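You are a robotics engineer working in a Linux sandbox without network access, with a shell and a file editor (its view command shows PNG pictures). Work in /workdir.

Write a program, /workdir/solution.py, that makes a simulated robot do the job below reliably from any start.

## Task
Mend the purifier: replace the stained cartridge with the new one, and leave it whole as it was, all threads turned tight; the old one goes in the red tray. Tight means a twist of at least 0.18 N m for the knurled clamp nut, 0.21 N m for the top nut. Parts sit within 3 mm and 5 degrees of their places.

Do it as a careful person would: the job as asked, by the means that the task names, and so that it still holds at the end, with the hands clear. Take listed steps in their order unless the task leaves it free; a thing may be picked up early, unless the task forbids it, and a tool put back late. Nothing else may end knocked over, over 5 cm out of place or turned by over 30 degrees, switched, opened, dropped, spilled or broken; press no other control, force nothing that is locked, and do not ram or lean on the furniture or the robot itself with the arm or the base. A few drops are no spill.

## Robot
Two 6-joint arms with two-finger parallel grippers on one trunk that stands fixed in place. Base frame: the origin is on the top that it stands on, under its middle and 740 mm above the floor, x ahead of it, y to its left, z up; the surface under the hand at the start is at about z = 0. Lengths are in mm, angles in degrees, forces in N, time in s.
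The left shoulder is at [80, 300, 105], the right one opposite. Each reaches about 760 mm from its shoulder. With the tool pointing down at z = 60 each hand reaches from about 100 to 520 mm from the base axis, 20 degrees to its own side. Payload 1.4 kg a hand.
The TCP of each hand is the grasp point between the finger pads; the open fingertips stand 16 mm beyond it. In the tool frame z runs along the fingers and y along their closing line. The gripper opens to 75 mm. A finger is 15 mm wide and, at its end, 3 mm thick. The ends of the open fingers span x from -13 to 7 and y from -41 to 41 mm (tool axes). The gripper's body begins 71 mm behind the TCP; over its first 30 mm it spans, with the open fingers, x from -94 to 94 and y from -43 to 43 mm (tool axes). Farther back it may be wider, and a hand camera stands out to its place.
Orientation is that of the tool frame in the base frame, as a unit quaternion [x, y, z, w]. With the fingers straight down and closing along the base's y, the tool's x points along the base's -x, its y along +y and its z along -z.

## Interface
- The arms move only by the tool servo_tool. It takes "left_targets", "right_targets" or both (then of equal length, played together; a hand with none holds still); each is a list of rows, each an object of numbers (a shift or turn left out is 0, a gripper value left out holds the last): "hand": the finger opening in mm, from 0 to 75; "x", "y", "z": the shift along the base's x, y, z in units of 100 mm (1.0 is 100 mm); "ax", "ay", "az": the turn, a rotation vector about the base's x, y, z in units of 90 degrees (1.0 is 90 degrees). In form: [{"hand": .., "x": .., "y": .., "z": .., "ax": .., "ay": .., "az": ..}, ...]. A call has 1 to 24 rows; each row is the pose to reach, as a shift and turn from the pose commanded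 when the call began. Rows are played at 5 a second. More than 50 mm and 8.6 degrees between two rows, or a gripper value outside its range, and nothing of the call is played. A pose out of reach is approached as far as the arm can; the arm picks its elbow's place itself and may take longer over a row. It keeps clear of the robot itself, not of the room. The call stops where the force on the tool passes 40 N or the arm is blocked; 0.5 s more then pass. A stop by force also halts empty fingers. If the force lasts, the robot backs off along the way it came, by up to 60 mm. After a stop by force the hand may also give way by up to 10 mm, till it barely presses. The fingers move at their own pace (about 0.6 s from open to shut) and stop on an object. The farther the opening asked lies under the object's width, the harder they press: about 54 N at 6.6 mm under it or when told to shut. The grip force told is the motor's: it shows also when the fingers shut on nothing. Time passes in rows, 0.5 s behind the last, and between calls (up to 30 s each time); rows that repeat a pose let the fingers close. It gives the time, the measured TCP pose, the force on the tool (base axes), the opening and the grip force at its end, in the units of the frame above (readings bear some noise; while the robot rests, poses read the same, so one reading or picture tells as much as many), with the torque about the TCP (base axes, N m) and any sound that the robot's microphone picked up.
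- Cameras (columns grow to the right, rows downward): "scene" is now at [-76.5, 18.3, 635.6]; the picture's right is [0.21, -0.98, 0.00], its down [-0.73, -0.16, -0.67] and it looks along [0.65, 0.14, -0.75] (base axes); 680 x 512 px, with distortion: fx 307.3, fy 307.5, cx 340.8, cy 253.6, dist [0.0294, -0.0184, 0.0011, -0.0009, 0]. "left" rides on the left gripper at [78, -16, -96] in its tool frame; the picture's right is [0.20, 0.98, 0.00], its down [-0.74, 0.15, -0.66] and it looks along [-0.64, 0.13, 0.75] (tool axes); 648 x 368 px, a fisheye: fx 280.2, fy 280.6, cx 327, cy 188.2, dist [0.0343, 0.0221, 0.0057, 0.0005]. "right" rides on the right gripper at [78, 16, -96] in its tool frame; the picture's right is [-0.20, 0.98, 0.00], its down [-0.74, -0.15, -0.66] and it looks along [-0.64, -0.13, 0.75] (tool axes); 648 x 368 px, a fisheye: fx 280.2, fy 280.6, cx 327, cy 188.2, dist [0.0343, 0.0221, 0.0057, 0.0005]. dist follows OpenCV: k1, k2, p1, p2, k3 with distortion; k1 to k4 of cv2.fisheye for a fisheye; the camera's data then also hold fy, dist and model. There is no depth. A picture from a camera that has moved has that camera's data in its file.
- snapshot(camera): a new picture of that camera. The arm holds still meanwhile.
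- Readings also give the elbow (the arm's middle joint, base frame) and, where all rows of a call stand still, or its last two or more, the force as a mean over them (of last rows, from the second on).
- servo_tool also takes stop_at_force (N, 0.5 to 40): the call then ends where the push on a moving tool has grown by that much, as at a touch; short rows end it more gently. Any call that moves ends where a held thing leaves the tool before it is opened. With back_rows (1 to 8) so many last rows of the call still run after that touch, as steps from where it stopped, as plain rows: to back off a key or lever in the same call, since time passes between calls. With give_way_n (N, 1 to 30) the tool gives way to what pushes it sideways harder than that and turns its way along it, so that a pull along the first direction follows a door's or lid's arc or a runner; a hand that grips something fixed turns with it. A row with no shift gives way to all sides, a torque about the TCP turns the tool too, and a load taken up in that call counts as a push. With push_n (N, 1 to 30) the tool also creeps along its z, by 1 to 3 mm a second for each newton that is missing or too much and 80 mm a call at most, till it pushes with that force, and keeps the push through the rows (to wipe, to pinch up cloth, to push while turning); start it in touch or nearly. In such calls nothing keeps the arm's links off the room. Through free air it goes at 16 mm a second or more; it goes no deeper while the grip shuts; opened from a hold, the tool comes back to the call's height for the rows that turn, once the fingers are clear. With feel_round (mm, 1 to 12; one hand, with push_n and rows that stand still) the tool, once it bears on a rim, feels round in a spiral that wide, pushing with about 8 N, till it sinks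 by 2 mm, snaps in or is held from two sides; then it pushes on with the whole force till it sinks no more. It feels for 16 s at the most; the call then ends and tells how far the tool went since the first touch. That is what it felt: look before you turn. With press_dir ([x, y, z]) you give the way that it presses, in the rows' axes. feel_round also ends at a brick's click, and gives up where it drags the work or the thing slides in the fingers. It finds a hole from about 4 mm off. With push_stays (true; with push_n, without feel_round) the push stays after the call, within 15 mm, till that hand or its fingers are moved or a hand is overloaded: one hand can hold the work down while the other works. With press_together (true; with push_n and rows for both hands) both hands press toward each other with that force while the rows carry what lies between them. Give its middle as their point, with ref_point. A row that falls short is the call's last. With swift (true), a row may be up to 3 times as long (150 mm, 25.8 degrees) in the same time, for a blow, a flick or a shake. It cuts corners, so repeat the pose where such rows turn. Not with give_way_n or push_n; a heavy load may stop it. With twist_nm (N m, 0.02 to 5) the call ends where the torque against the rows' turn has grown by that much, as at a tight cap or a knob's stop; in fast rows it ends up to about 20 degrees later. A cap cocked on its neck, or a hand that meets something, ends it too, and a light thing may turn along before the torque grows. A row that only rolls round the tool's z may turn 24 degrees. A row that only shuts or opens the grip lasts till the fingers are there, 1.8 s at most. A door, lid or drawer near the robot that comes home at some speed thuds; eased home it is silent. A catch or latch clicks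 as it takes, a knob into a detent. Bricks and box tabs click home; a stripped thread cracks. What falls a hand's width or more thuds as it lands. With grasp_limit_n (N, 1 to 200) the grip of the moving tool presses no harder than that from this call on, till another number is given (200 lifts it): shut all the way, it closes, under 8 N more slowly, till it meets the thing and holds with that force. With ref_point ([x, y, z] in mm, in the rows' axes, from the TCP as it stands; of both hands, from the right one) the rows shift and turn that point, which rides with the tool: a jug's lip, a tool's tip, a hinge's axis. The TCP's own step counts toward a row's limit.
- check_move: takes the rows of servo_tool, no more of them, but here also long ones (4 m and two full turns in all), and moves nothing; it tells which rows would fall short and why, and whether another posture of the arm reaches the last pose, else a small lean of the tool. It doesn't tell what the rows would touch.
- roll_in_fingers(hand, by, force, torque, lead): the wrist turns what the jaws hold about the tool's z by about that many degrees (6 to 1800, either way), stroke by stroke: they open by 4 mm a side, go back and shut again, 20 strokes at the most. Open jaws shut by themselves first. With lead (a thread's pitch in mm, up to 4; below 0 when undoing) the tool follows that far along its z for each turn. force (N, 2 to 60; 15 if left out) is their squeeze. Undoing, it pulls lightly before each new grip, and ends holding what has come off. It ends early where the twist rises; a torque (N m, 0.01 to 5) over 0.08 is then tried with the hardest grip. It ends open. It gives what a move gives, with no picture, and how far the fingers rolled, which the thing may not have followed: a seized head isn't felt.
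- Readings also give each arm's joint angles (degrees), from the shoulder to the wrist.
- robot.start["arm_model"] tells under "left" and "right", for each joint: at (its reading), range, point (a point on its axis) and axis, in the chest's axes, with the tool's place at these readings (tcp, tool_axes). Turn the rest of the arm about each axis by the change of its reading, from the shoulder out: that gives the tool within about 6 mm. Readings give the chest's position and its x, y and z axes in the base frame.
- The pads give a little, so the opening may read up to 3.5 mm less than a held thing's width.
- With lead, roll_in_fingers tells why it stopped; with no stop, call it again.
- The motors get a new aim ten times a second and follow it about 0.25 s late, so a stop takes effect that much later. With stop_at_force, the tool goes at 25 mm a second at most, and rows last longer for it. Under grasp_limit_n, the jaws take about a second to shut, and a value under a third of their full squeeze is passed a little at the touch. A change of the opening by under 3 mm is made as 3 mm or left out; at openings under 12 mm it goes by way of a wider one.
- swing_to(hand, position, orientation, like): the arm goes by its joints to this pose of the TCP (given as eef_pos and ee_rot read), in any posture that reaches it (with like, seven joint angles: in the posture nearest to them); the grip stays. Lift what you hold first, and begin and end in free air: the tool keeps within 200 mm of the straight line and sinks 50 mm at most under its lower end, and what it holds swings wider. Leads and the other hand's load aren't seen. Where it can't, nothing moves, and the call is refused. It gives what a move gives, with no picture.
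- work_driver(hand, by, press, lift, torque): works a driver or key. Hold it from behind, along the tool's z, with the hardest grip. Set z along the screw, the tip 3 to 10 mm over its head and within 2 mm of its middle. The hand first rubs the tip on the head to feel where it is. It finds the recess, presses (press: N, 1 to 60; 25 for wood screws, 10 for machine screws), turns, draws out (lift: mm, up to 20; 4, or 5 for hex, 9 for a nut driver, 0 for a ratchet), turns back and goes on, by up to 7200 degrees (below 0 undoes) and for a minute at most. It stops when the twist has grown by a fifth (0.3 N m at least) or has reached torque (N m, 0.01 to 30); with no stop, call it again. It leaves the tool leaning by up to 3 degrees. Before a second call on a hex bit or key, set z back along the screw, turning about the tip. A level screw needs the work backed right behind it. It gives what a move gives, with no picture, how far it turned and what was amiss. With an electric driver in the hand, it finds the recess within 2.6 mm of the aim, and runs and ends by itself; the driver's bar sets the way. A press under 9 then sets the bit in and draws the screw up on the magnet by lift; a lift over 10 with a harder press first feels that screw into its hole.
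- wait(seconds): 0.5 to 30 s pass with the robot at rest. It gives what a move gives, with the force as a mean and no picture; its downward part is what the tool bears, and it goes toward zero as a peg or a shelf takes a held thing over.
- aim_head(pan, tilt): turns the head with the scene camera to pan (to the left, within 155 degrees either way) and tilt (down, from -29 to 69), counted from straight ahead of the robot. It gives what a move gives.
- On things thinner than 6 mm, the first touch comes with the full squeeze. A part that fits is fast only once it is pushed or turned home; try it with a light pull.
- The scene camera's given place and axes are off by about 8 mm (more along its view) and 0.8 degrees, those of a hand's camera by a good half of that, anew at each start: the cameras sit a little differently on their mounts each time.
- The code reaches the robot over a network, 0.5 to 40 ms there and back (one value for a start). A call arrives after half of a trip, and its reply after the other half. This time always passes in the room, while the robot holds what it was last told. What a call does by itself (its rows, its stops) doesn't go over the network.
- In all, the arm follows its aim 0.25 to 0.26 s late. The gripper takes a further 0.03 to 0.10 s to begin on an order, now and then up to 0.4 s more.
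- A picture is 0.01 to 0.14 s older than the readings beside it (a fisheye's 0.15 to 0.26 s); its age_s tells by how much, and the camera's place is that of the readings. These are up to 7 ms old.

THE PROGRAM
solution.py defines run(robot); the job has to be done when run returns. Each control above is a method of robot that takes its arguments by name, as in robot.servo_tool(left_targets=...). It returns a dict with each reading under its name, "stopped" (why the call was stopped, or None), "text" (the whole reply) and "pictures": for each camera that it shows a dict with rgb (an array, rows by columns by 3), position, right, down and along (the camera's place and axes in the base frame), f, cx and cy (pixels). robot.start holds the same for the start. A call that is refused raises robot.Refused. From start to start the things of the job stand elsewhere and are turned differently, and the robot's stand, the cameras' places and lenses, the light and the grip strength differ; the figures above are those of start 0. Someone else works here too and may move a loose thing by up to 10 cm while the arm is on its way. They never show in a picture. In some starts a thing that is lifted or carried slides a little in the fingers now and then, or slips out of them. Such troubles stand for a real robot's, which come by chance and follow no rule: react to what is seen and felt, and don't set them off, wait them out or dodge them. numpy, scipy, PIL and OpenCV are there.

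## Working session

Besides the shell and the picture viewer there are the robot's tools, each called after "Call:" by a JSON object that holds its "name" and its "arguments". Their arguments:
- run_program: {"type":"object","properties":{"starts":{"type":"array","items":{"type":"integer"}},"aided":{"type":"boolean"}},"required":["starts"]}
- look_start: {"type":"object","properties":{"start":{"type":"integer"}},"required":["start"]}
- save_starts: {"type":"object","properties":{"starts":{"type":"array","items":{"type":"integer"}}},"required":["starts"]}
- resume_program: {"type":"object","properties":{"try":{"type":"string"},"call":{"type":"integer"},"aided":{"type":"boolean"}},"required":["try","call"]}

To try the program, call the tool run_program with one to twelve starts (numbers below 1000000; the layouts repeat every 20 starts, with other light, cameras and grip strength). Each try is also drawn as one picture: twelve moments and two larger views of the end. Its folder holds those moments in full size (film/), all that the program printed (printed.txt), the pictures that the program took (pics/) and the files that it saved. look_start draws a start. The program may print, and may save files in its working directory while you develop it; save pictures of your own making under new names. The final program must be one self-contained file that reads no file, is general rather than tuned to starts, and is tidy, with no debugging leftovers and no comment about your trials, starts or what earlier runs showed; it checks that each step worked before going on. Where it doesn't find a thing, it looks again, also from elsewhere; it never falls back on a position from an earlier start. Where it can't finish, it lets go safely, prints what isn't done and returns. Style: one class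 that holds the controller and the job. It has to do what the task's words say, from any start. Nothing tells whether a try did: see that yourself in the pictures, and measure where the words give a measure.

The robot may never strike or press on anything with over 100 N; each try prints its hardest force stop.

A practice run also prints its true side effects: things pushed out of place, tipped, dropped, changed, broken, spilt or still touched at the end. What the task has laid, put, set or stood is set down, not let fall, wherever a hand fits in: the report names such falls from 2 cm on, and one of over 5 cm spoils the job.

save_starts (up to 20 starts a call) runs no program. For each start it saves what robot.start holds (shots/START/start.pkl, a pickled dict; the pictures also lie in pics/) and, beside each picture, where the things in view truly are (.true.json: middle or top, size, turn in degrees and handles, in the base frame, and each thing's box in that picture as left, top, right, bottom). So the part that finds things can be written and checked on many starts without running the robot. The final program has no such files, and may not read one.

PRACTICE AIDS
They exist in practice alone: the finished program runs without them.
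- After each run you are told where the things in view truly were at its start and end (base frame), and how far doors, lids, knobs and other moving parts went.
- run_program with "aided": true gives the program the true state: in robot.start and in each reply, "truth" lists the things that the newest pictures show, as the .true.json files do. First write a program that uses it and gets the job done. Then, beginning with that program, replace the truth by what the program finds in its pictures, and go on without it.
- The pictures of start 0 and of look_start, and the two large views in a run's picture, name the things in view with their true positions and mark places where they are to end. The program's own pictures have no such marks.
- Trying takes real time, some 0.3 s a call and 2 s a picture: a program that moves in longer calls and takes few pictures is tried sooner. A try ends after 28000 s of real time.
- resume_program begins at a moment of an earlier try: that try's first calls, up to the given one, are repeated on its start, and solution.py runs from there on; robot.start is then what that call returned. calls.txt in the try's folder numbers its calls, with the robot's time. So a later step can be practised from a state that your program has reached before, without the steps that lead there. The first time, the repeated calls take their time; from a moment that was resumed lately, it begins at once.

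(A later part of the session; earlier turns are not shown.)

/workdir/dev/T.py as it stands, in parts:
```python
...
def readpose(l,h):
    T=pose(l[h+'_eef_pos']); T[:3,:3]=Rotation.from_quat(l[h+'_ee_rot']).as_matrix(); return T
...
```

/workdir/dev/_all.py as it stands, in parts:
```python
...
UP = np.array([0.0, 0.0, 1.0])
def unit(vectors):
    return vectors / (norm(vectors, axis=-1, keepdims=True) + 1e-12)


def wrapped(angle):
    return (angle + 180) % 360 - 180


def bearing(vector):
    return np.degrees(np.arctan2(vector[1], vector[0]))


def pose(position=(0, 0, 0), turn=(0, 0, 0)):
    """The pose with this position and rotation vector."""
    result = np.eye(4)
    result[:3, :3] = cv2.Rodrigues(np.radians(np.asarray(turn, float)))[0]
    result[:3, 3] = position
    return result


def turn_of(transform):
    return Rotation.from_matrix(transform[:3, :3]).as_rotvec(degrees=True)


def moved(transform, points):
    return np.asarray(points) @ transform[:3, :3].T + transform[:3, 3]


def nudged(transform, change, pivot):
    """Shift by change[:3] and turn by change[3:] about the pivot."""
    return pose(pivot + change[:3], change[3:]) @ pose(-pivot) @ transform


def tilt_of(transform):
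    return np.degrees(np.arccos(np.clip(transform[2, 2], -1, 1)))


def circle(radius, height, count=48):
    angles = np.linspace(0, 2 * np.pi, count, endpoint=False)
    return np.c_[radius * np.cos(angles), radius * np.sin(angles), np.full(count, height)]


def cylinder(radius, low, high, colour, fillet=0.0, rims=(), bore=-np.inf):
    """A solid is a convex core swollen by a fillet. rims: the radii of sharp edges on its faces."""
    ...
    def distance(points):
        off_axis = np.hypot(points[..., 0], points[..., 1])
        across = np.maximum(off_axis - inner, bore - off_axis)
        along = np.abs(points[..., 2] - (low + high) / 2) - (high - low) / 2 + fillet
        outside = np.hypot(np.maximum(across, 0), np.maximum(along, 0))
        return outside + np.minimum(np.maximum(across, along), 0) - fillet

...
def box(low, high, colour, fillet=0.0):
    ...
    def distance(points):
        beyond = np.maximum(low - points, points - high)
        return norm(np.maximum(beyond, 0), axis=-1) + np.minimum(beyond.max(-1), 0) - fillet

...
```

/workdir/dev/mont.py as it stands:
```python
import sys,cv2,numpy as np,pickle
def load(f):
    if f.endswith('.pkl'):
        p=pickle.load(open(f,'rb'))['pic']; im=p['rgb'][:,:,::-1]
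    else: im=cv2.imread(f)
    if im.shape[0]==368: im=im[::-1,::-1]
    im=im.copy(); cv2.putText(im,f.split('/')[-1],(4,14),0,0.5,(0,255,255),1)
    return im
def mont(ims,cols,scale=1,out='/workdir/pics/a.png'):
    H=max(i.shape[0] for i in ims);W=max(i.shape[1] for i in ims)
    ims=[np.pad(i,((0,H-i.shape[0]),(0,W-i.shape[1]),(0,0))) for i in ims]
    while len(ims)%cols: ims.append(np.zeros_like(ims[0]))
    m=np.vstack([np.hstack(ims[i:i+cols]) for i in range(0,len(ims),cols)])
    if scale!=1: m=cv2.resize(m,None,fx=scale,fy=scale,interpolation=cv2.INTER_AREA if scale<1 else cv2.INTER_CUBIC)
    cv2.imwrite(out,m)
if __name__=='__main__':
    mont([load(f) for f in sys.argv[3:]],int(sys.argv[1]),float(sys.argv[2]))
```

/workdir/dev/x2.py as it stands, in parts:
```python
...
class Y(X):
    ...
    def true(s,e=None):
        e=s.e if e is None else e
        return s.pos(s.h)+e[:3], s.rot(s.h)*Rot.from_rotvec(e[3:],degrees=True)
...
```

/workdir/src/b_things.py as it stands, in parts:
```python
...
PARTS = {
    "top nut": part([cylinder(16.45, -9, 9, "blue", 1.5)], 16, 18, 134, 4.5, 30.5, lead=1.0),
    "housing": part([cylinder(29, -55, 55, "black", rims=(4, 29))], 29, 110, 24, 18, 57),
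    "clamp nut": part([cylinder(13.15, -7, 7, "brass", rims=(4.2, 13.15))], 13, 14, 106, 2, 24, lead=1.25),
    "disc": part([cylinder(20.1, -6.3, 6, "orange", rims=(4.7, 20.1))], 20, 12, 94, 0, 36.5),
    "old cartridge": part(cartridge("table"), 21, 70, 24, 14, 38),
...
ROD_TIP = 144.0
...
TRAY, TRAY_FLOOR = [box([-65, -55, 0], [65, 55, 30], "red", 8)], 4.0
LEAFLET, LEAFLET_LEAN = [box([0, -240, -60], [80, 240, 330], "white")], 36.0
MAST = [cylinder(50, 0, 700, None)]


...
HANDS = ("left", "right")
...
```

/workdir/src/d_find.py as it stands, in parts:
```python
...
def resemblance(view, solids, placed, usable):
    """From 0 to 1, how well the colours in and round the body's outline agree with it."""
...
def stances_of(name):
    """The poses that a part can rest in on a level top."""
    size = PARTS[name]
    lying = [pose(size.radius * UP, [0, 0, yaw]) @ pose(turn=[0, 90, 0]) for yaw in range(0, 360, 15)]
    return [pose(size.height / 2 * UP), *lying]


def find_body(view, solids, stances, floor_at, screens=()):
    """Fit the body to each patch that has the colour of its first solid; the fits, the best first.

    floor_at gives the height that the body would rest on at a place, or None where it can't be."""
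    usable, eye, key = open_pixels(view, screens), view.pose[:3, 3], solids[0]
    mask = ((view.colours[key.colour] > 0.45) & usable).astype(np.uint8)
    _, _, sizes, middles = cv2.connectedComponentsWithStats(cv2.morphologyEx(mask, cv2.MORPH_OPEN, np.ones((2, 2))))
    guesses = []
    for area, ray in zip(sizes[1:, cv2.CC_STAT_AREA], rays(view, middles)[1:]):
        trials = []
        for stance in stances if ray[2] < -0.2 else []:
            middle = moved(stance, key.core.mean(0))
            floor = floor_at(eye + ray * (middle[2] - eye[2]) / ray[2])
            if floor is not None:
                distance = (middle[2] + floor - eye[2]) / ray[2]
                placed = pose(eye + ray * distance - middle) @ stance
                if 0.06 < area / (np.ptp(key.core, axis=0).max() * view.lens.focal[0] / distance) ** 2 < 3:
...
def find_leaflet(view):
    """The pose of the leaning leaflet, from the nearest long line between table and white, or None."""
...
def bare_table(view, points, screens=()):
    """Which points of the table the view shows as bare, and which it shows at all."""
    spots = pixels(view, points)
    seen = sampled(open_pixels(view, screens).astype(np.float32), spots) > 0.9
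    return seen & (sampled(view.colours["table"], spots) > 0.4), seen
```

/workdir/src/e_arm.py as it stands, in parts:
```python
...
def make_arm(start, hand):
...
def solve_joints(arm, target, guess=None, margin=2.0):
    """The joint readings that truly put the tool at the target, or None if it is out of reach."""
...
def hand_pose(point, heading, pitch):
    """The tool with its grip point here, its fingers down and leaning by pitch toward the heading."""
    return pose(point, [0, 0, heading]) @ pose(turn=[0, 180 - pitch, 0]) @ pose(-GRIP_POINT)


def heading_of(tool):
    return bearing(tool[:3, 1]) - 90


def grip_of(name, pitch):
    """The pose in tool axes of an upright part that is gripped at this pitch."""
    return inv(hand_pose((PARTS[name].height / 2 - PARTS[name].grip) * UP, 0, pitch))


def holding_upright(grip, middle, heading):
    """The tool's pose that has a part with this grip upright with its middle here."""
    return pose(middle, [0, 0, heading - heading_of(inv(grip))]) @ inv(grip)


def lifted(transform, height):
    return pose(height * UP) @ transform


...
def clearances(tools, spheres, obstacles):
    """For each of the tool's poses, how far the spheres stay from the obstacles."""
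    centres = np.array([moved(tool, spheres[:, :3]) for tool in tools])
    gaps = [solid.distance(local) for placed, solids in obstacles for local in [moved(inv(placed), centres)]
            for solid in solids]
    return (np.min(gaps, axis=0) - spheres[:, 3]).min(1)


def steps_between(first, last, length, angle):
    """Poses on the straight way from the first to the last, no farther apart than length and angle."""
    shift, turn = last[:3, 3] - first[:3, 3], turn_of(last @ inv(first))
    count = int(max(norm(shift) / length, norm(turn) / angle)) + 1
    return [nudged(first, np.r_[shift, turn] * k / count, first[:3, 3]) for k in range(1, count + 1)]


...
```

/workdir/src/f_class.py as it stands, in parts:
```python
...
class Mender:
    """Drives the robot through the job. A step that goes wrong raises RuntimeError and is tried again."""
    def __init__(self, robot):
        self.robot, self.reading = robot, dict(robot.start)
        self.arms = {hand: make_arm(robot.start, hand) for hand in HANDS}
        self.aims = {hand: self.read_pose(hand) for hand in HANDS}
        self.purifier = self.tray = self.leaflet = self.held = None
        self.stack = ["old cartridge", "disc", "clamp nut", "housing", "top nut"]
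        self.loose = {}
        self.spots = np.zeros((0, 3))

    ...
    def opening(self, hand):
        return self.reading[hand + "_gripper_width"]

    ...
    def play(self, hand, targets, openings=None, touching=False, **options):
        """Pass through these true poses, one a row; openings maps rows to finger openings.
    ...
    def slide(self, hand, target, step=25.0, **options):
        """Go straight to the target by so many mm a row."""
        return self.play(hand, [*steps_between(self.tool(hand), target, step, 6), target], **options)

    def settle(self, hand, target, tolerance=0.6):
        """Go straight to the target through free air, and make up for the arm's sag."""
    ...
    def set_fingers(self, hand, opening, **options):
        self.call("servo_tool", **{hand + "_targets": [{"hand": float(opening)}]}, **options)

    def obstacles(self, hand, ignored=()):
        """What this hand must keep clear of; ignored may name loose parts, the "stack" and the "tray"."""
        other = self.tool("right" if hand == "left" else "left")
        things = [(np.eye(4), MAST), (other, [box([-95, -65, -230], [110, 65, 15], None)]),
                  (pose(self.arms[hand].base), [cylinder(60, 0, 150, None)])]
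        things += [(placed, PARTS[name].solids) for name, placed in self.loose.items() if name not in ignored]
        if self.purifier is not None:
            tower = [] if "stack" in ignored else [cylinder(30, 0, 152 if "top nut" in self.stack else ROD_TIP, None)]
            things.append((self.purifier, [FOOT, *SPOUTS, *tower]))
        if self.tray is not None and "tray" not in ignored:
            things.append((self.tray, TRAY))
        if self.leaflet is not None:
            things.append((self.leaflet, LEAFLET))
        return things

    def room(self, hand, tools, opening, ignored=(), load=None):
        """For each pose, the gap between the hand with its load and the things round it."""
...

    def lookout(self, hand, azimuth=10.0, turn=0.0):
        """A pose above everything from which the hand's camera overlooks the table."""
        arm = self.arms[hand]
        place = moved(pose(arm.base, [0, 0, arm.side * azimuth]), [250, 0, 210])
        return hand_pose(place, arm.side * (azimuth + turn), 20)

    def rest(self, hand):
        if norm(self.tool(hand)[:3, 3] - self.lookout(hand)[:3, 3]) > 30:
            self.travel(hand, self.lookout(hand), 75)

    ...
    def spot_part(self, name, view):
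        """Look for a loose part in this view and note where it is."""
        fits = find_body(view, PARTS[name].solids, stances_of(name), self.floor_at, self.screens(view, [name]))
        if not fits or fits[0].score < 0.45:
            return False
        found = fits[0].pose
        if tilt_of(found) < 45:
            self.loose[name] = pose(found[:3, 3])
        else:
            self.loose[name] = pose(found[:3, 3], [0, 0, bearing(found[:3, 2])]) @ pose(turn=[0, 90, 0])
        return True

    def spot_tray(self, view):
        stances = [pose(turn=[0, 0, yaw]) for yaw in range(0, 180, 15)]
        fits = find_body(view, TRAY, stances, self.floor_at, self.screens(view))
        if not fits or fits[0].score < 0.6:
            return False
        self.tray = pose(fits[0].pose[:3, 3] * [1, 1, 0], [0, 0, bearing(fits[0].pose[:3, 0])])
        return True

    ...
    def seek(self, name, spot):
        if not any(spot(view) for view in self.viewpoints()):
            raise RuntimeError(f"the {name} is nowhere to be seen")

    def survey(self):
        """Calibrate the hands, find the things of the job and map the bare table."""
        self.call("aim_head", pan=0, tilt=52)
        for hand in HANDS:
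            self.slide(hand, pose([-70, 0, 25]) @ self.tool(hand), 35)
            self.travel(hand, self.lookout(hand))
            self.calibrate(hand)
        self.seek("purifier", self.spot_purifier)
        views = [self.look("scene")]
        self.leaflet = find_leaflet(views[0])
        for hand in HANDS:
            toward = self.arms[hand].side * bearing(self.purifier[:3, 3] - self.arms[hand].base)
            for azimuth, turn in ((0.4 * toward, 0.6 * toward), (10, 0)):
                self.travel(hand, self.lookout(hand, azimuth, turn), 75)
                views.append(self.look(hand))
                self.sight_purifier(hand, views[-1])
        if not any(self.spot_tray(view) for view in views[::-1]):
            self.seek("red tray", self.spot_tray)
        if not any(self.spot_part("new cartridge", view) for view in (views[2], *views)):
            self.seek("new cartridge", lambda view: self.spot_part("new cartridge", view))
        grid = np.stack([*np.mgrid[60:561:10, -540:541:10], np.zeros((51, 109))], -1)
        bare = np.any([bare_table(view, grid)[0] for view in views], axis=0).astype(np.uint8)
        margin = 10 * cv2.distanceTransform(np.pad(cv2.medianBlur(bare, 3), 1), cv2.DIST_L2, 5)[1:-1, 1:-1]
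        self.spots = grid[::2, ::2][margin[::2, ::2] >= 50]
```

View /workdir/pics/a.png

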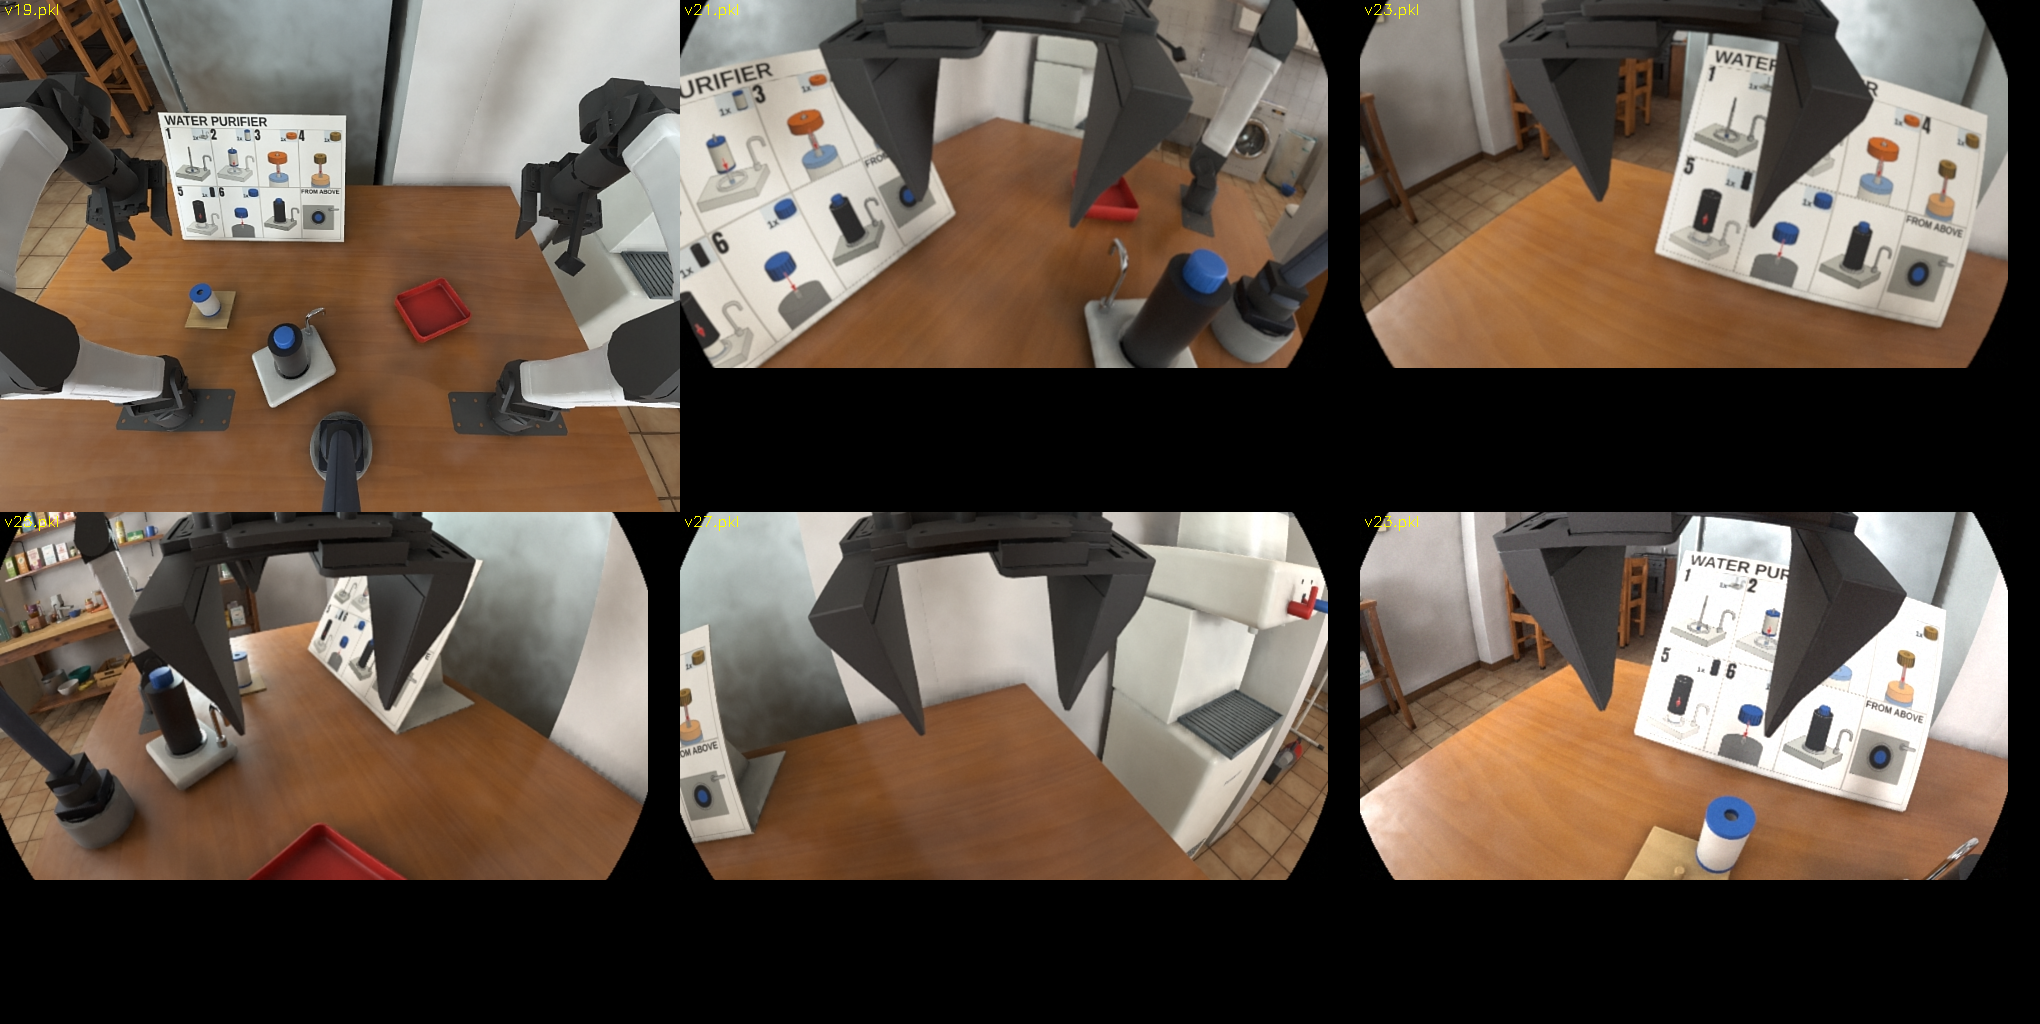

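```bash
cd /workdir/src; python - <<'E'
s=open('f_class.py').read()
s=s.replace('[cylinder(60, 0, 150, None)])]','ARM_BASE)]')
a=s.index('    def lookout'); b=s.index('    def rest')
s=s[:a]+'''    def lookout(self, hand, azimuth=10.0, turn=0.0, reach=215.0):
        """A pose above everything from which the hand's camera overlooks the table."""
        arm = self.arms[hand]
        place = moved(pose(arm.base, [0, 0, arm.side * azimuth]), [reach, 0, 190])
        return hand_pose(place, arm.side * (azimuth + turn), 16 + (reach - 215) / 15)

'''+s[b:]
a=s.index('        self.seek("purifier"')
s=s[:a]+'''        self.seek("purifier", self.spot_purifier)
        view = self.look("scene")
        self.leaflet = find_leaflet(view)
        grid = np.stack([*np.mgrid[60:561:10, -540:541:10], np.zeros((51, 109))], -1)
        bare = cv2.medianBlur(bare_table(view, grid)[0].astype(np.uint8), 3)
        margin = 10 * cv2.distanceTransform(np.pad(bare, 1), cv2.DIST_L2, 5)[1:-1, 1:-1]
        self.spots = grid[::2, ::2][margin[::2, ::2] >= 50]
        if not self.spot_tray(view):
            self.seek("red tray", self.spot_tray)
        if not self.spot_part("new cartridge", view):
            self.seek_part("new cartridge")
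        for hand in HANDS:
            self.face_purifier(hand)
            self.rest(hand)

    def face_purifier(self, hand):
        """Take this hand's bearings on the purifier from a safe distance."""
        arm = self.arms[hand]
        toward = self.purifier[:3, 3] - arm.base
        for turn, back in ((0, 110), (20, 110), (-20, 60)):
            self.travel(hand, self.lookout(hand, arm.side * bearing(toward), turn, np.clip(norm(toward) - back, 215, 330)))
            if self.sight_purifier(hand, self.look(hand)):
                return
        raise RuntimeError(f"the {hand} camera doesn't make out the purifier")
'''
s=s.replace('''    def survey(self):''','''    def seek_part(self, name):
        self.seek(name, lambda view: self.spot_part(name, view))

    def survey(self):''')
s=s.replace('''        fits = find_body(view, PARTS[name].solids, stances_of(name), self.floor_at, self.screens(view, [name]))
        if not fits or fits[0].score < 0.45:
            return False
        found = fits[0].pose
        if tilt_of(found) < 45:
            self.loose[name] = pose(found[:3, 3])
        else:
            self.loose[name] = pose(found[:3, 3], [0, 0, bearing(found[:3, 2])]) @ pose(turn=[0, 90, 0])
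''','''        last = self.loose.get(name)
        fits = find_body(view, PARTS[name].solids, stances_of(name), self.floor_at, self.screens(view, [name]), last)
        if not fits or fits[0].score < 0.45:
            return False
        middle, axis = fits[0].pose[:3, 3], fits[0].pose[:3, 2]
        if abs(axis[2]) > 0.7:
            self.loose[name] = pose(middle)
        else:
            axis = -axis if last is not None and axis @ last[:3, 2] < 0 else axis
            self.loose[name] = pose(middle, [0, 0, bearing(axis)]) @ pose(turn=[0, 90, 0])
''')
s=s.replace('fits = find_body(view, TRAY, stances, self.floor_at, self.screens(view))','fits = find_body(view, TRAY, stances, self.floor_at, self.screens(view), self.tray)')
open('f_class.py','w').write(s)
s=open('b_things.py').read()
s=s.replace('MAST = [cylinder(50, 0, 700, None)]','MAST = [cylinder(50, 0, 700, None)]\nARM_BASE = [cylinder(98, 0, 100, None), cylinder(55, 0, 160, None)]')
open('b_things.py','w').write(s)
s=open('d_find.py').read()
s=s.replace('def find_body(view, solids, stances, floor_at, screens=()):','def find_body(view, solids, stances, floor_at, screens=(), last=None):')
s=s.replace('''    guesses = []
''','''    guesses = [] if last is None else [(resemblance(view, solids, last, usable), last)]
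''').replace('''    """Fit the body to each patch that has the colour of its first solid; the fits, the best first.
''','''    """Fit the body at its last place and at patches of its first solid's colour; the fits, best first.
''')
open('d_find.py','w').write(s)
E
cat > g_handle.py <<'E'

    # ------------------------------------------------------------ planning

    def on_rod(self, name):
        """A place: where the part's middle is, how far it is lifted from there, and what it may be near."""
        size = PARTS[name]
        return Record(middle=self.purifier[:3, 3] + (size.seat + size.height / 2) * UP,
                      rise=ROD_TIP + 14 - size.seat, ignored=["stack", name], turning=size.lead > 0)

    def on_table(self, name, middle):
        return Record(middle=middle, rise=PARTS[name].grip + 32, ignored=[name], turning=False)

    def in_tray(self, name):
        return Record(middle=self.tray[:3, 3] + (TRAY_FLOOR + PARTS[name].height / 2) * UP,
                      rise=55, ignored=["tray", name], turning=False)

    def swing(self, hand, name, grip, middle, heading):
        """The headings between which the hand can turn a nut here."""
        arm, ends = self.arms[hand], []
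        for sense in (-1, 1):
            joints, reached = None, heading
            for trial in heading + sense * np.arange(0, 81, 8):
                tool = holding_upright(grip, middle + 10 * UP, trial)
                joints = solve_joints(arm, tool, joints, margin=4)
                if joints is None or self.room(hand, [lifted(tool, -10)], 45, ["stack", name])[0] < 10:
                    break
                reached = trial
            ends.append(reached)
        return ends

    def plan_place(self, hand, name, grip, place):
        """The best heading for having the part upright at the place: the tool's pose and a cost, or None."""
        arm, best = self.arms[hand], None
        outward = place.middle * [1, 1, 0] - arm.base
        for offset in sorted(range(-165, 181, 15), key=abs) if norm(outward) < 600 else []:
            if best and best.cost < abs(offset) / 10:
                break
            tool = holding_upright(grip, place.middle, bearing(outward) + offset)
            if moved(tool, [0, 0, 100])[:2] @ unit(outward)[:2] < tool[:2, 3] @ unit(outward)[:2] - 45:
                continue
            joints = solve_joints(arm, tool, margin=4)
            if joints is None or solve_joints(arm, lifted(tool, place.rise), joints) is None:
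                continue
            tools = [lifted(tool, rise) for rise in np.linspace(0, place.rise, 4)]
            gap = self.room(hand, tools, wide_for(name), place.ignored).min()
            cost = abs(offset) / 10 + max(0, 30 - gap) ** 2 / 40
            if gap > 3 and (not best or cost < best.cost):
                best = Record(hand=hand, grip=grip, tool=tool, cost=cost)
        if best:
            best.cost += max(0, norm(outward) - 330) / 25
        if best and place.turning:
            first, last = self.swing(hand, name, grip, place.middle, heading_of(best.tool))
            best.cost += 2000 / (last - first + 1) - 12
        return best

    def plan_carry(self, name, *places):
        """The hand, grip and tool pose at the first place that suit all the places best, or None."""
        options = []
        for hand in HANDS:
            for pitch in (20, 26, 32, 38, 44, 14):
                plans, cost = [], abs(pitch - 20) / 3
                for place in places:
                    if all(plans) and all(cost < option[0] for option in options):
                        plans.append(self.plan_place(hand, name, grip_of(name, pitch), place))
                        cost += plans[-1].cost if plans[-1] else np.inf
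                if len(plans) == len(places) and all(plans):
                    options.append((cost, plans[0]))
        return min(options, key=lambda option: option[0])[1] if options else None

    def plan_parking(self, hand, name, grip, toward):
        """A bare spot of the table for the part, clear of everything and on the way toward a point."""
        size, spots = PARTS[name], self.spots
        gaps = clearances([pose(spot + 15 * UP) for spot in spots], np.zeros((1, 4)), self.obstacles(hand, [name]))
        reach = norm(spots - self.arms[hand].base, axis=1)
        costs = (np.maximum(0, 100 + size.radius - gaps) / 6 + np.maximum(0, np.abs(reach - 310) - 40) / 8
                 + norm(spots[:, :2] - toward[:2], axis=1) / 70)
        best = None
        for index in [k for k in np.argsort(costs) if gaps[k] > size.radius + 35 and 190 < reach[k] < 480][:40]:
            if best and best.cost < costs[index] + 2:
                break
            place = self.on_table(name, spots[index] + size.height / 2 * UP)
            plan = self.plan_place(hand, name, grip, place)
            if plan and (not best or plan.cost + costs[index] < best.cost):
                best = Record(place=place, tool=plan.tool, cost=plan.cost + costs[index])
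        return best

    def plan_standing(self, name):
        """A grip on a lying part from which a quarter turn about the closing line stands it up, or None."""
        size, lying, options = PARTS[name], self.loose[name], []
        for hand in HANDS:
            for down in (lying[:3, 2], -lying[:3, 2]):
                point = lying[:3, 3] - down * max(0, size.height / 2 - 16) + 2 * UP
                for pitch in (38, 32, -42, -50, -58):
                    tool = hand_pose(point, bearing(down * pitch), pitch)
                    joints = solve_joints(self.arms[hand], tool, margin=4)
                    if joints is None or solve_joints(self.arms[hand], lifted(tool, 70), joints) is None:
                        continue
                    gap = self.room(hand, [lifted(tool, rise) for rise in (0, 25, 50)], wide_for(name), [name]).min()
                    grip = inv(tool) @ pose(lying[:3, 3], [0, 0, bearing(down)]) @ pose(turn=[0, -90, 0])
                    parking = self.plan_parking(hand, name, grip, self.purifier[:3, 3]) if gap > 3 else None
                    if parking:
                        cost = parking.cost + max(0, 30 - gap) ** 2 / 40 + np.abs(joints[4:] - [90, 0]).sum() / 30
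                        options.append(Record(hand=hand, grip=grip, tool=tool, cost=cost))
        return min(options, key=lambda option: option.cost, default=None)

    # ------------------------------------------------------------ taking and setting down

    def begin(self, plan, rise, name):
        """Bring the planned hand, open, above its part; the other one makes way."""
        self.rest("right" if plan.hand == "left" else "left")
        self.travel(plan.hand, lifted(plan.tool, rise), wide_for(name))

    def shut(self, hand, name, grip):
        self.set_fingers(hand, 0, grasp_limit_n=200 if PARTS[name].lead else 35)
        if abs(self.opening(hand) - PARTS[name].width) > 4:
            self.set_fingers(hand, wide_for(name))
            raise RuntimeError(f"the fingers missed the {name}")
        self.held = Record(name=name, hand=hand, grip=grip)

    def let_go(self, rise):
        """Open the fingers and lift them clear."""
        hand, name, self.held = self.held.hand, self.held.name, None
        self.set_fingers(hand, wide_for(name))
        self.slide(hand, lifted(self.tool(hand), rise), 12)

    def take(self, name, plan):
        """Close in on a loose part, looking on the way, and lift it. False if it has to be planned anew."""
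        hand, planned, rise = plan.hand, self.loose[name], PARTS[name].grip + 32
        self.begin(plan, rise, name)
        for height, allowed in ((rise, 30), (0, 7)):
            before = self.loose[name]
            seen = self.spot_part(name, self.look(hand))
            change = inv(before) @ self.loose[name]
            if not seen or norm(change[:3, 3]) > allowed or tilt_of(change) > 15:
                self.slide(hand, lifted(self.tool(hand), rise - height))
                if not seen:
                    self.seek_part(name)
                return False
            target = self.loose[name] @ inv(planned) @ plan.tool
            if height:
                self.settle(hand, lifted(target, height), 2.0)
            self.settle(hand, target, 2.0 if height else 0.8)
        self.shut(hand, name, plan.grip)
        del self.loose[name]
        self.slide(hand, lifted(target, rise), 12)
        self.measure_grip(self.look(hand))
        return True

    def press_down(self, hand, target, deepest):
        """Sink to the target and on till the hand stops following; how far above the target it bears."""
        for depth in np.arange(2, deepest + 1, 4):
            self.slide(hand, lifted(target, -depth), 4, touching=depth > 2)
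            height = self.tool(hand)[2, 3] - target[2, 3]
            if height + depth > 2.5:
                return height
        return -np.inf

    def set_down(self, place, heading):
        """Stand the held part at the place, which it is already above, and let go."""
        hand, name = self.held.hand, self.held.name
        target = holding_upright(self.held.grip, place.middle, heading)
        self.settle(hand, lifted(target, 7), 1.5)
        if not -9 < self.press_down(hand, target, 12) < 6:
            self.slide(hand, lifted(target, place.rise))
            return False
        self.loose[name] = pose((self.tool(hand) @ self.held.grip)[:3, 3])
        self.let_go(place.rise)
        return True

    def park(self, toward):
        """Stand the held part on a bare spot of the table."""
        hand, name = self.held.hand, self.held.name
        for attempt in range(6):
            plan = self.plan_parking(hand, name, self.held.grip, toward)
            if plan is None:
                break
            self.travel(hand, lifted(plan.tool, plan.place.rise))
            view = self.look(hand)
            self.measure_grip(view)
            patch = plan.place.middle * [1, 1, 0] + np.vstack([circle(radius, 0, 24) for radius in (10, 25, 40)])
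            bare, seen = bare_table(view, patch, self.screens(view))
            if (attempt > 2 or bare.sum() >= 0.85 * seen.sum()) and self.set_down(plan.place, heading_of(plan.tool)):
                return
            self.spots = self.spots[norm(self.spots - plan.place.middle * [1, 1, 0], axis=1) > 60]
        raise RuntimeError(f"there is no room to set the {name} down")

    def pick_up(self, name, destination):
        """Get a loose part upright into a hand that can take it to the destination."""
        for _ in range(8):
            if tilt_of(self.loose[name]) > 45:
                plan, ready = self.plan_standing(name), False
            else:
                source = self.on_table(name, self.loose[name][:3, 3])
                plan = self.plan_carry(name, source, destination)
                plan, ready = plan or self.plan_carry(name, source), plan is not None
            if plan is None:
                raise RuntimeError(f"no hand can get at the {name}")
            if self.take(name, plan):
                if ready:
                    return
                self.park(destination.middle)
        raise RuntimeError(f"the {name} could not be picked up")

    # ------------------------------------------------------------ working on the rod

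    def grip_on_rod(self, name, plan):
        """Grip the topmost part of the purifier."""
        hand, top = plan.hand, PARTS[name].seat + PARTS[name].height
        rise = max(ROD_TIP, top) + 22 - top + PARTS[name].grip
        while solve_joints(self.arms[hand], lifted(plan.tool, rise)) is None:
            rise -= 4
        self.begin(plan, rise, name)
        for height in (rise, 0):
            if not self.sight_purifier(hand, self.look(hand)) and height:
                raise RuntimeError("the purifier is not made out")
            if height:
                self.settle(hand, lifted(plan.tool, height), 2.0)
            self.settle(hand, plan.tool, 2.0 if height else 0.6)
        self.shut(hand, name, plan.grip)

    def stroke(self, middle, first, last, bias, regrip, **options):
        """Turn the held nut from one heading to the other, leaning on it upward by bias mm.

        With regrip the fingers first open and go back. Gives the nut's new middle and how far the hand is above it."""
        hand, grip, size = self.held.hand, self.held.grip, PARTS[self.held.name]
        heading = first + wrapped(heading_of(self.aims[hand]) - first)
        targets, openings = [], {}
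        if regrip:
            heading = (first + last) / 2 + wrapped(heading_of(self.tool(hand)) - (first + last) / 2)
            back = np.linspace(heading, first, int(abs(heading - first) / 22) + 2)
            targets = [holding_upright(grip, middle, turn) for turn in (heading, *back, first, first)]
            openings = {1: size.width + 10, len(targets) - 1: 0}
        forth = np.linspace(first, last, int(abs(last - first) / options.pop("pace", 22)) + 2)[1:]
        targets += [holding_upright(grip, middle + (bias + size.lead * (turn - first) / 360) * UP, turn)
                    for turn in (*forth, last)]
        stopped = self.play(hand, targets, openings, touching=True, swift=True, **options)
        turned = (first + last) / 2 + wrapped(heading_of(self.tool(hand)) - (first + last) / 2) - first
        middle = middle + size.lead * turned / 360 * UP
        return Record(middle=middle, stopped=stopped, turned=turned, lift=(self.tool(hand) @ grip)[2, 3] - middle[2])

    def unscrew(self, name, heading):
        """Turn the gripped nut back, pulling lightly, till it comes away."""
        hand, middle = self.held.hand, self.on_rod(name).middle
        first, last = self.swing(hand, name, self.held.grip, middle, heading)
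        start, total = heading, 0.0
        while total < 12 * 360:
            stroke = self.stroke(middle, first if total else heading, last, 8, total > 0)
            middle, total = stroke.middle, total + max(stroke.turned, 20)
            self.brief(f"stroke {total:.0f} lift {stroke.lift:.1f}", hand)
            if stroke.lift > 4.5:
                return
        raise RuntimeError(f"the {name} doesn't come off")

    def pull_off(self, name, *destinations):
        """Get the topmost part off the rod and into a hand; whether that hand reaches the destinations."""
        place = self.on_rod(name)
        plan = self.plan_carry(name, place, *destinations)
        plan, ready = plan or self.plan_carry(name, place), plan is not None
        if plan is None:
            raise RuntimeError(f"no hand can get at the {name}")
        self.grip_on_rod(name, plan)
        hand, heading = plan.hand, heading_of(plan.tool)
        if PARTS[name].lead:
            self.unscrew(name, heading)
            middle = (self.tool(hand) @ plan.grip)[2, 3] * UP + place.middle * [1, 1, 0]
            self.slide(hand, holding_upright(plan.grip, middle + 2 * UP, heading_of(self.tool(hand))))
            turn = wrapped(heading - heading_of(self.tool(hand)))
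            self.play(hand, [holding_upright(plan.grip, middle + (2 + 4 * share) * UP, heading - turn * (1 - share))
                             for share in np.linspace(0, 1, int(abs(turn) / 7) + 2)])
        self.stack.remove(name)
        if self.slide(hand, lifted(plan.tool, place.rise), 12):
            raise RuntimeError(f"the {name} sticks")
        self.measure_grip(self.look(hand))
        return ready

    def align(self, height, heading):
        """Bring the held part upright onto the rod's axis with its underside at this height."""
        held = self.held
        middle = self.purifier[:3, 3] + (height + PARTS[held.name].height / 2) * UP
        for attempt in range(4):
            view = self.look(held.hand)
            self.measure_grip(view)
            self.sight_purifier(held.hand, view)
            target = holding_upright(held.grip, middle, heading)
            miss = (self.tool(held.hand) @ held.grip)[:3, 3] - middle
            self.settle(held.hand, target, 0.4)
            if norm(miss[:2]) < 0.8 and abs(miss[2]) < 2:
                break
E
python - <<'E'
s=open('/workdir/src/e_arm.py').read()
s=s.replace('def lifted(','''def wide_for(name):
    return min(75.0, 2 * PARTS[name].radius + 22)


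def lifted(''')
open('/workdir/src/e_arm.py','w').write(s)
E
cd ../dev; cat > fake.py <<'E'
"a kinematic stand-in for the robot, with true poses in place of vision, to test the planning"
from T import *
class FakeRobot:
    class Refused(Exception): pass
    def __init__(s,n):
        s.start={k:v for k,v in pickle.load(open(f'/workdir/shots/{n}/start.pkl','rb')).items()}
        s.arms={h:make_arm(s.start,h) for h in HANDS}; s.r=dict(s.start); s.T={h:readpose(s.start,h) for h in HANDS}; s.trace=[]; s.t=0
    def servo_tool(s,swift=False,**k):
        for h in HANDS:
            if h+'_targets' not in k: continue
            rows=k[h+'_targets']; assert len(rows)<=24; o=s.T[h]; a=s.arms[h]; s.t+=.5
            for row in rows:
                T=nudged(o,np.array([row.get(c,0)*f for c,f in zip(("x","y","z","ax","ay","az"),(100,100,100,90,90,90))]),o[:3,3]); m=3 if swift else 1
                assert norm(T[:3,3]-s.T[h][:3,3])<50*m and norm(turn_of(T@inv(s.T[h])))<8.6*m,'row too long'
                q=solve_joints(a,T,a.joints,margin=-.5); assert q is not None,'limit'
                a.joints=q; s.T[h]=T; s.t+=.2
                if 'hand' in row: s.r[h+'_gripper_width']=row['hand'] or s.width; s.t+=.5
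                s.trace.append((h,T))
            s.r[h+'_eef_pos']=T[:3,3].tolist(); s.r[h+'_ee_rot']=Rotation.from_matrix(T[:3,:3]).as_quat().tolist(); s.r[h+'_joint angles']=np.insert(q,2,0).tolist()
        return dict(s.r,stopped=None)
    def aim_head(s,**k): return dict(s.r,stopped=None)
def truths(n):
    T={}
    for f in glob.glob(f'/workdir/shots/{n}/pics/*.true.json'):
        for t in json.load(open(f))['things']: T[t['name']]=t
    return T
class Fake(Mender):
    def __init__(s,n):
        Mender.__init__(s,FakeRobot(n)); T=truths(n); s.notes=[]; s.worst=(99,'')
        s.P=pose(np.array(T['top nut']['centre'])*[1,1,0],[0,0,T['top nut']['yaw']])
        s.tr=pose(np.array(T['red tray']['centre'])*[1,1,0],[0,0,T['red tray']['yaw']])
        c=T['new cartridge']; s.c=pose(c['centre']) if c['centre'][2]>30 else pose(c['centre'],[0,0,c['yaw']+90])@pose(turn=[0,90,0])
        t=T['purifier leaflet']; s.L=pose(np.array(t['centre'])*[1,1,0],[0,0,t['yaw']+90])@pose([-96,0,0],[0,36,0]); s.b=np.array(T['spare board']['centre'])
    def survey(s):
        for hand in HANDS:
            s.slide(hand, pose([-70, 0, 25]) @ s.tool(hand), 35); s.travel(hand, s.lookout(hand))
        s.purifier,s.tray,s.leaflet=s.P,s.tr,s.L; s.loose['new cartridge']=s.c
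        g=np.stack([*np.mgrid[120:521:20,-420:501:20],np.zeros((21,47))],-1).reshape(-1,3)
        gap=clearances([pose(p+5*UP) for p in g],np.zeros((1,4)),[o for o in s.obstacles('left') if o[0][2,3]<100]+[(pose(s.b*[1,1,0]),[box([-45,-45,0],[45,45,8],None)]),(s.P@pose(turn=[0,0,bearing(s.P[:3,3]+[76,0,0])-bearing(s.P[:3,0])]),[box([0,-30,0],[120,30,50],None)])])
        s.spots=g[gap>50]
        for hand in HANDS: s.face_purifier(hand); s.rest(hand)
    def look(s,c): return Record(tool=s.tool(c) if c!='scene' else None)
    def sight_purifier(s,*a): return True
    def measure_grip(s,*a): return True
    def spot_part(s,*a): return True
    def spot_tray(s,*a): return True
    def screens(s,*a): return []
    def brief(s,*a,**k): pass
    def say(s,*a,**k): pass
    def checkpoint(s,*a): pass
    def press_down(s,hand,target,deepest): s.slide(hand,target); return 0
    def shut(s,hand,name,grip):
        s.robot.width=PARTS[name].width; Mender.shut(s,hand,name,grip); T=s.tool(hand)
        s.notes.append(f"{name[:3]}:{hand[0]}{np.degrees(np.arcsin(-T[2,0])):.0f}/{wrapped(heading_of(T)-bearing(T[:3,3]-s.arms[hand].base)):.0f}")
    def unscrew(s,name,heading):
        hand,middle=s.held.hand,s.on_rod(name).middle; a,b=s.swing(hand,name,s.held.grip,middle,heading); s.notes.append(f'sw{b-a:.0f}')
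        s.stroke(middle,heading,b,8,False); s.stroke(middle+8*UP,a,b,8,True)
    def let_go(s,rise):
        T=s.tool(s.held.hand); s.notes.append(f"@{T[0,3]:.0f},{T[1,3]:.0f}"); Mender.let_go(s,rise)
    def travel(s,hand,goal,opening=None):
        k=len(s.robot.trace); a=s.tool(hand); Mender.travel(s,hand,goal,opening); tools=[a]+[T for h,T in s.robot.trace[k:]]
        tools=[t for a,b in zip(tools,tools[1:]) for t in steps_between(a,b,10,5)]
        g=s.room(hand,tools,s.opening(hand),load=s.held if s.held and s.held.hand==hand else None)
        if g.min()<s.worst[0]: s.worst=(round(g.min(),1),len(s.notes),round(g[0]),round(g[-1]))
import T as _T
_T.bare_table=lambda *a:(np.ones(3,bool),np.ones(3,bool))
E
cat > t6.py <<'E'
from fake import *
import traceback
for n in [int(a) for a in sys.argv[1:]] or range(20):
    m=Fake(n); t=time.time()
    try:
        m.survey()
        if tilt_of(m.c)>45: m.take('new cartridge',m.plan_standing('new cartridge')); m.park(m.P[:3,3])
        for name in m.stack[:0:-1]: m.pull_off(name); m.park(m.P[:3,3])
        ok=m.pull_off('old cartridge',m.in_tray('old cartridge')); m.notes.append(str(ok)); m.held=None
        p=m.plan_carry('new cartridge',m.on_table('new cartridge',m.loose['new cartridge'][:3,3]),m.on_rod('new cartridge')); m.notes.append(str(p is not None))
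    except Exception as e: m.notes.append('FAIL '+repr(e)+traceback.format_exc().splitlines()[-5][-60:])
    print(n,' '.join(m.notes),m.worst,f'{time.time()-t:.0f}s',flush=True)
E
python t6.py
```

```text
0 top:l20/0 sw160 @159,4 hou:l26/0 @276,457 cla:l20/0 sw160 @396,419 dis:l20/0 @141,497 old:l14/0 True True (np.float64(13.3), 5, 32, 13) 3s
1 new:l-42/99 @275,473 top:r20/0 sw160 @377,-182 hou:r26/0 @416,-300 cla:r20/0 sw160 @376,-419 dis:r20/0 @159,96 old:r20/15 True False (np.float64(13.3), 7, 32, 13) 5s
2 top:l20/0 sw160 @317,418 hou:l26/-15 @197,496 cla:l20/0 sw160 @396,379 dis:l20/-15 @120,-96 old:l32/-31 True True (np.float64(13.2), 10, 29, 13) 4s
3 FAIL RuntimeError("the right hand can't reach")nd,goal,opening); tools=[a]+[T for h,T in s.robot.trace[k:]] (np.float64(29.4), 0, 30, 93) 0s
4 top:r20/0 sw128 @178,-63 hou:r32/-30 @256,-123 cla:r20/0 sw160 @159,56 dis:r20/-30 @377,-182 old:r26/-45 True True (np.float64(13.3), 5, 28, 13) 4s
5 top:l20/0 sw144 @178,43 hou:l26/0 @197,496 cla:l20/0 sw160 @376,300 dis:l20/0 @258,23 old:l20/0 True True (np.float64(13.3), 5, 32, 13) 2s
6 FAIL RuntimeError("the right hand can't reach")nd,goal,opening); tools=[a]+[T for h,T in s.robot.trace[k:]] (np.float64(29.4), 0, 29, 93) 0s
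7 top:r20/0 sw128 @159,36 hou:r26/0 @376,-418 cla:r20/0 sw160 @376,-201 dis:l20/0 @336,359 old:r20/15 True True (np.float64(13.2), 0, 102, 13) 4s
8 new:l-42/-96 @194,66 top:l20/0 sw144 @257,497 hou:l26/0 @396,438 cla:l20/0 sw160 @140,-36 dis:l20/0 @259,144 old:l20/-15 True True (np.float64(13.2), 2, 29, 13) 6s
9 top:l20/0 sw88 @277,458 hou:l26/0 @297,63 cla:r20/0 sw112 @376,-201 dis:l20/0 @316,241 old:r20/30 True True (np.float64(-2.7), 5, 102, -3) 4s
10 top:l20/0 sw128 @178,63 hou:l26/0 @356,478 cla:l20/0 sw160 @257,123 dis:l20/0 @218,497 old:l20/-15 True True (np.float64(13.2), 0, 96, 13) 3s
11 FAIL RuntimeError("the right hand can't reach")nd,goal,opening); tools=[a]+[T for h,T in s.robot.trace[k:]] (np.float64(29.4), 0, 29, 93) 0s
12 FAIL RuntimeError("the right hand can't reach")nd,goal,opening); tools=[a]+[T for h,T in s.robot.trace[k:]] (np.float64(30.3), 0, 93, 38) 0s
13 new:l38/24 @284,455 top:r20/-0 sw144 @376,-419 hou:r26/-0 @436,-260 cla:r20/0 sw160 @159,36 dis:r20/0 @377,-162 old:r20/0 True False (np.float64(13.3), 7, 32, 13) 7s
14 new:l38/24 @225,84 top:r20/0 sw144 @416,-260 hou:r26/0 @158,-44 cla:r20/0 sw160 @396,-419 dis:r20/0 @376,-340 old:r20/15 True True (np.float64(13.1), 7, 32, 13) 6s
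15 top:r20/0 sw144 @396,-379 hou:r26/0 @159,36 cla:r20/0 sw160 @416,-260 dis:r20/0 @396,-181 old:r20/15 True True (np.float64(13.2), 0, 102, 13) 4s
16 top:r20/0 sw128 @376,-300 hou:l26/-0 @316,418 cla:r20/0 sw128 @396,-419 dis:l20/0 @277,22 old:r20/-15 True True (np.float64(13.3), 5, 102, 13) 4s
17 FAIL AttributeError("'NoneType' object has no attribute 'hand'")    ~~~~~~^^^^^^^^^^^^^^^^^^^^^^^^^^^^^^^^^^^^^^^^^^^^^^^^^^ (np.float64(73.8), 0, 79, 75) 0s
18 top:l20/0 sw144 @356,320 hou:l26/0 @276,457 cla:l20/0 sw160 @140,-36 dis:l20/0 @139,44 old:r26/45 True True (np.float64(13.2), 10, 95, 13) 3s
19 FAIL RuntimeError("the right hand can't reach")nd,goal,opening); tools=[a]+[T for h,T in s.robot.trace[k:]] (np.float64(49.2), 0, 55, 93) 0s
```

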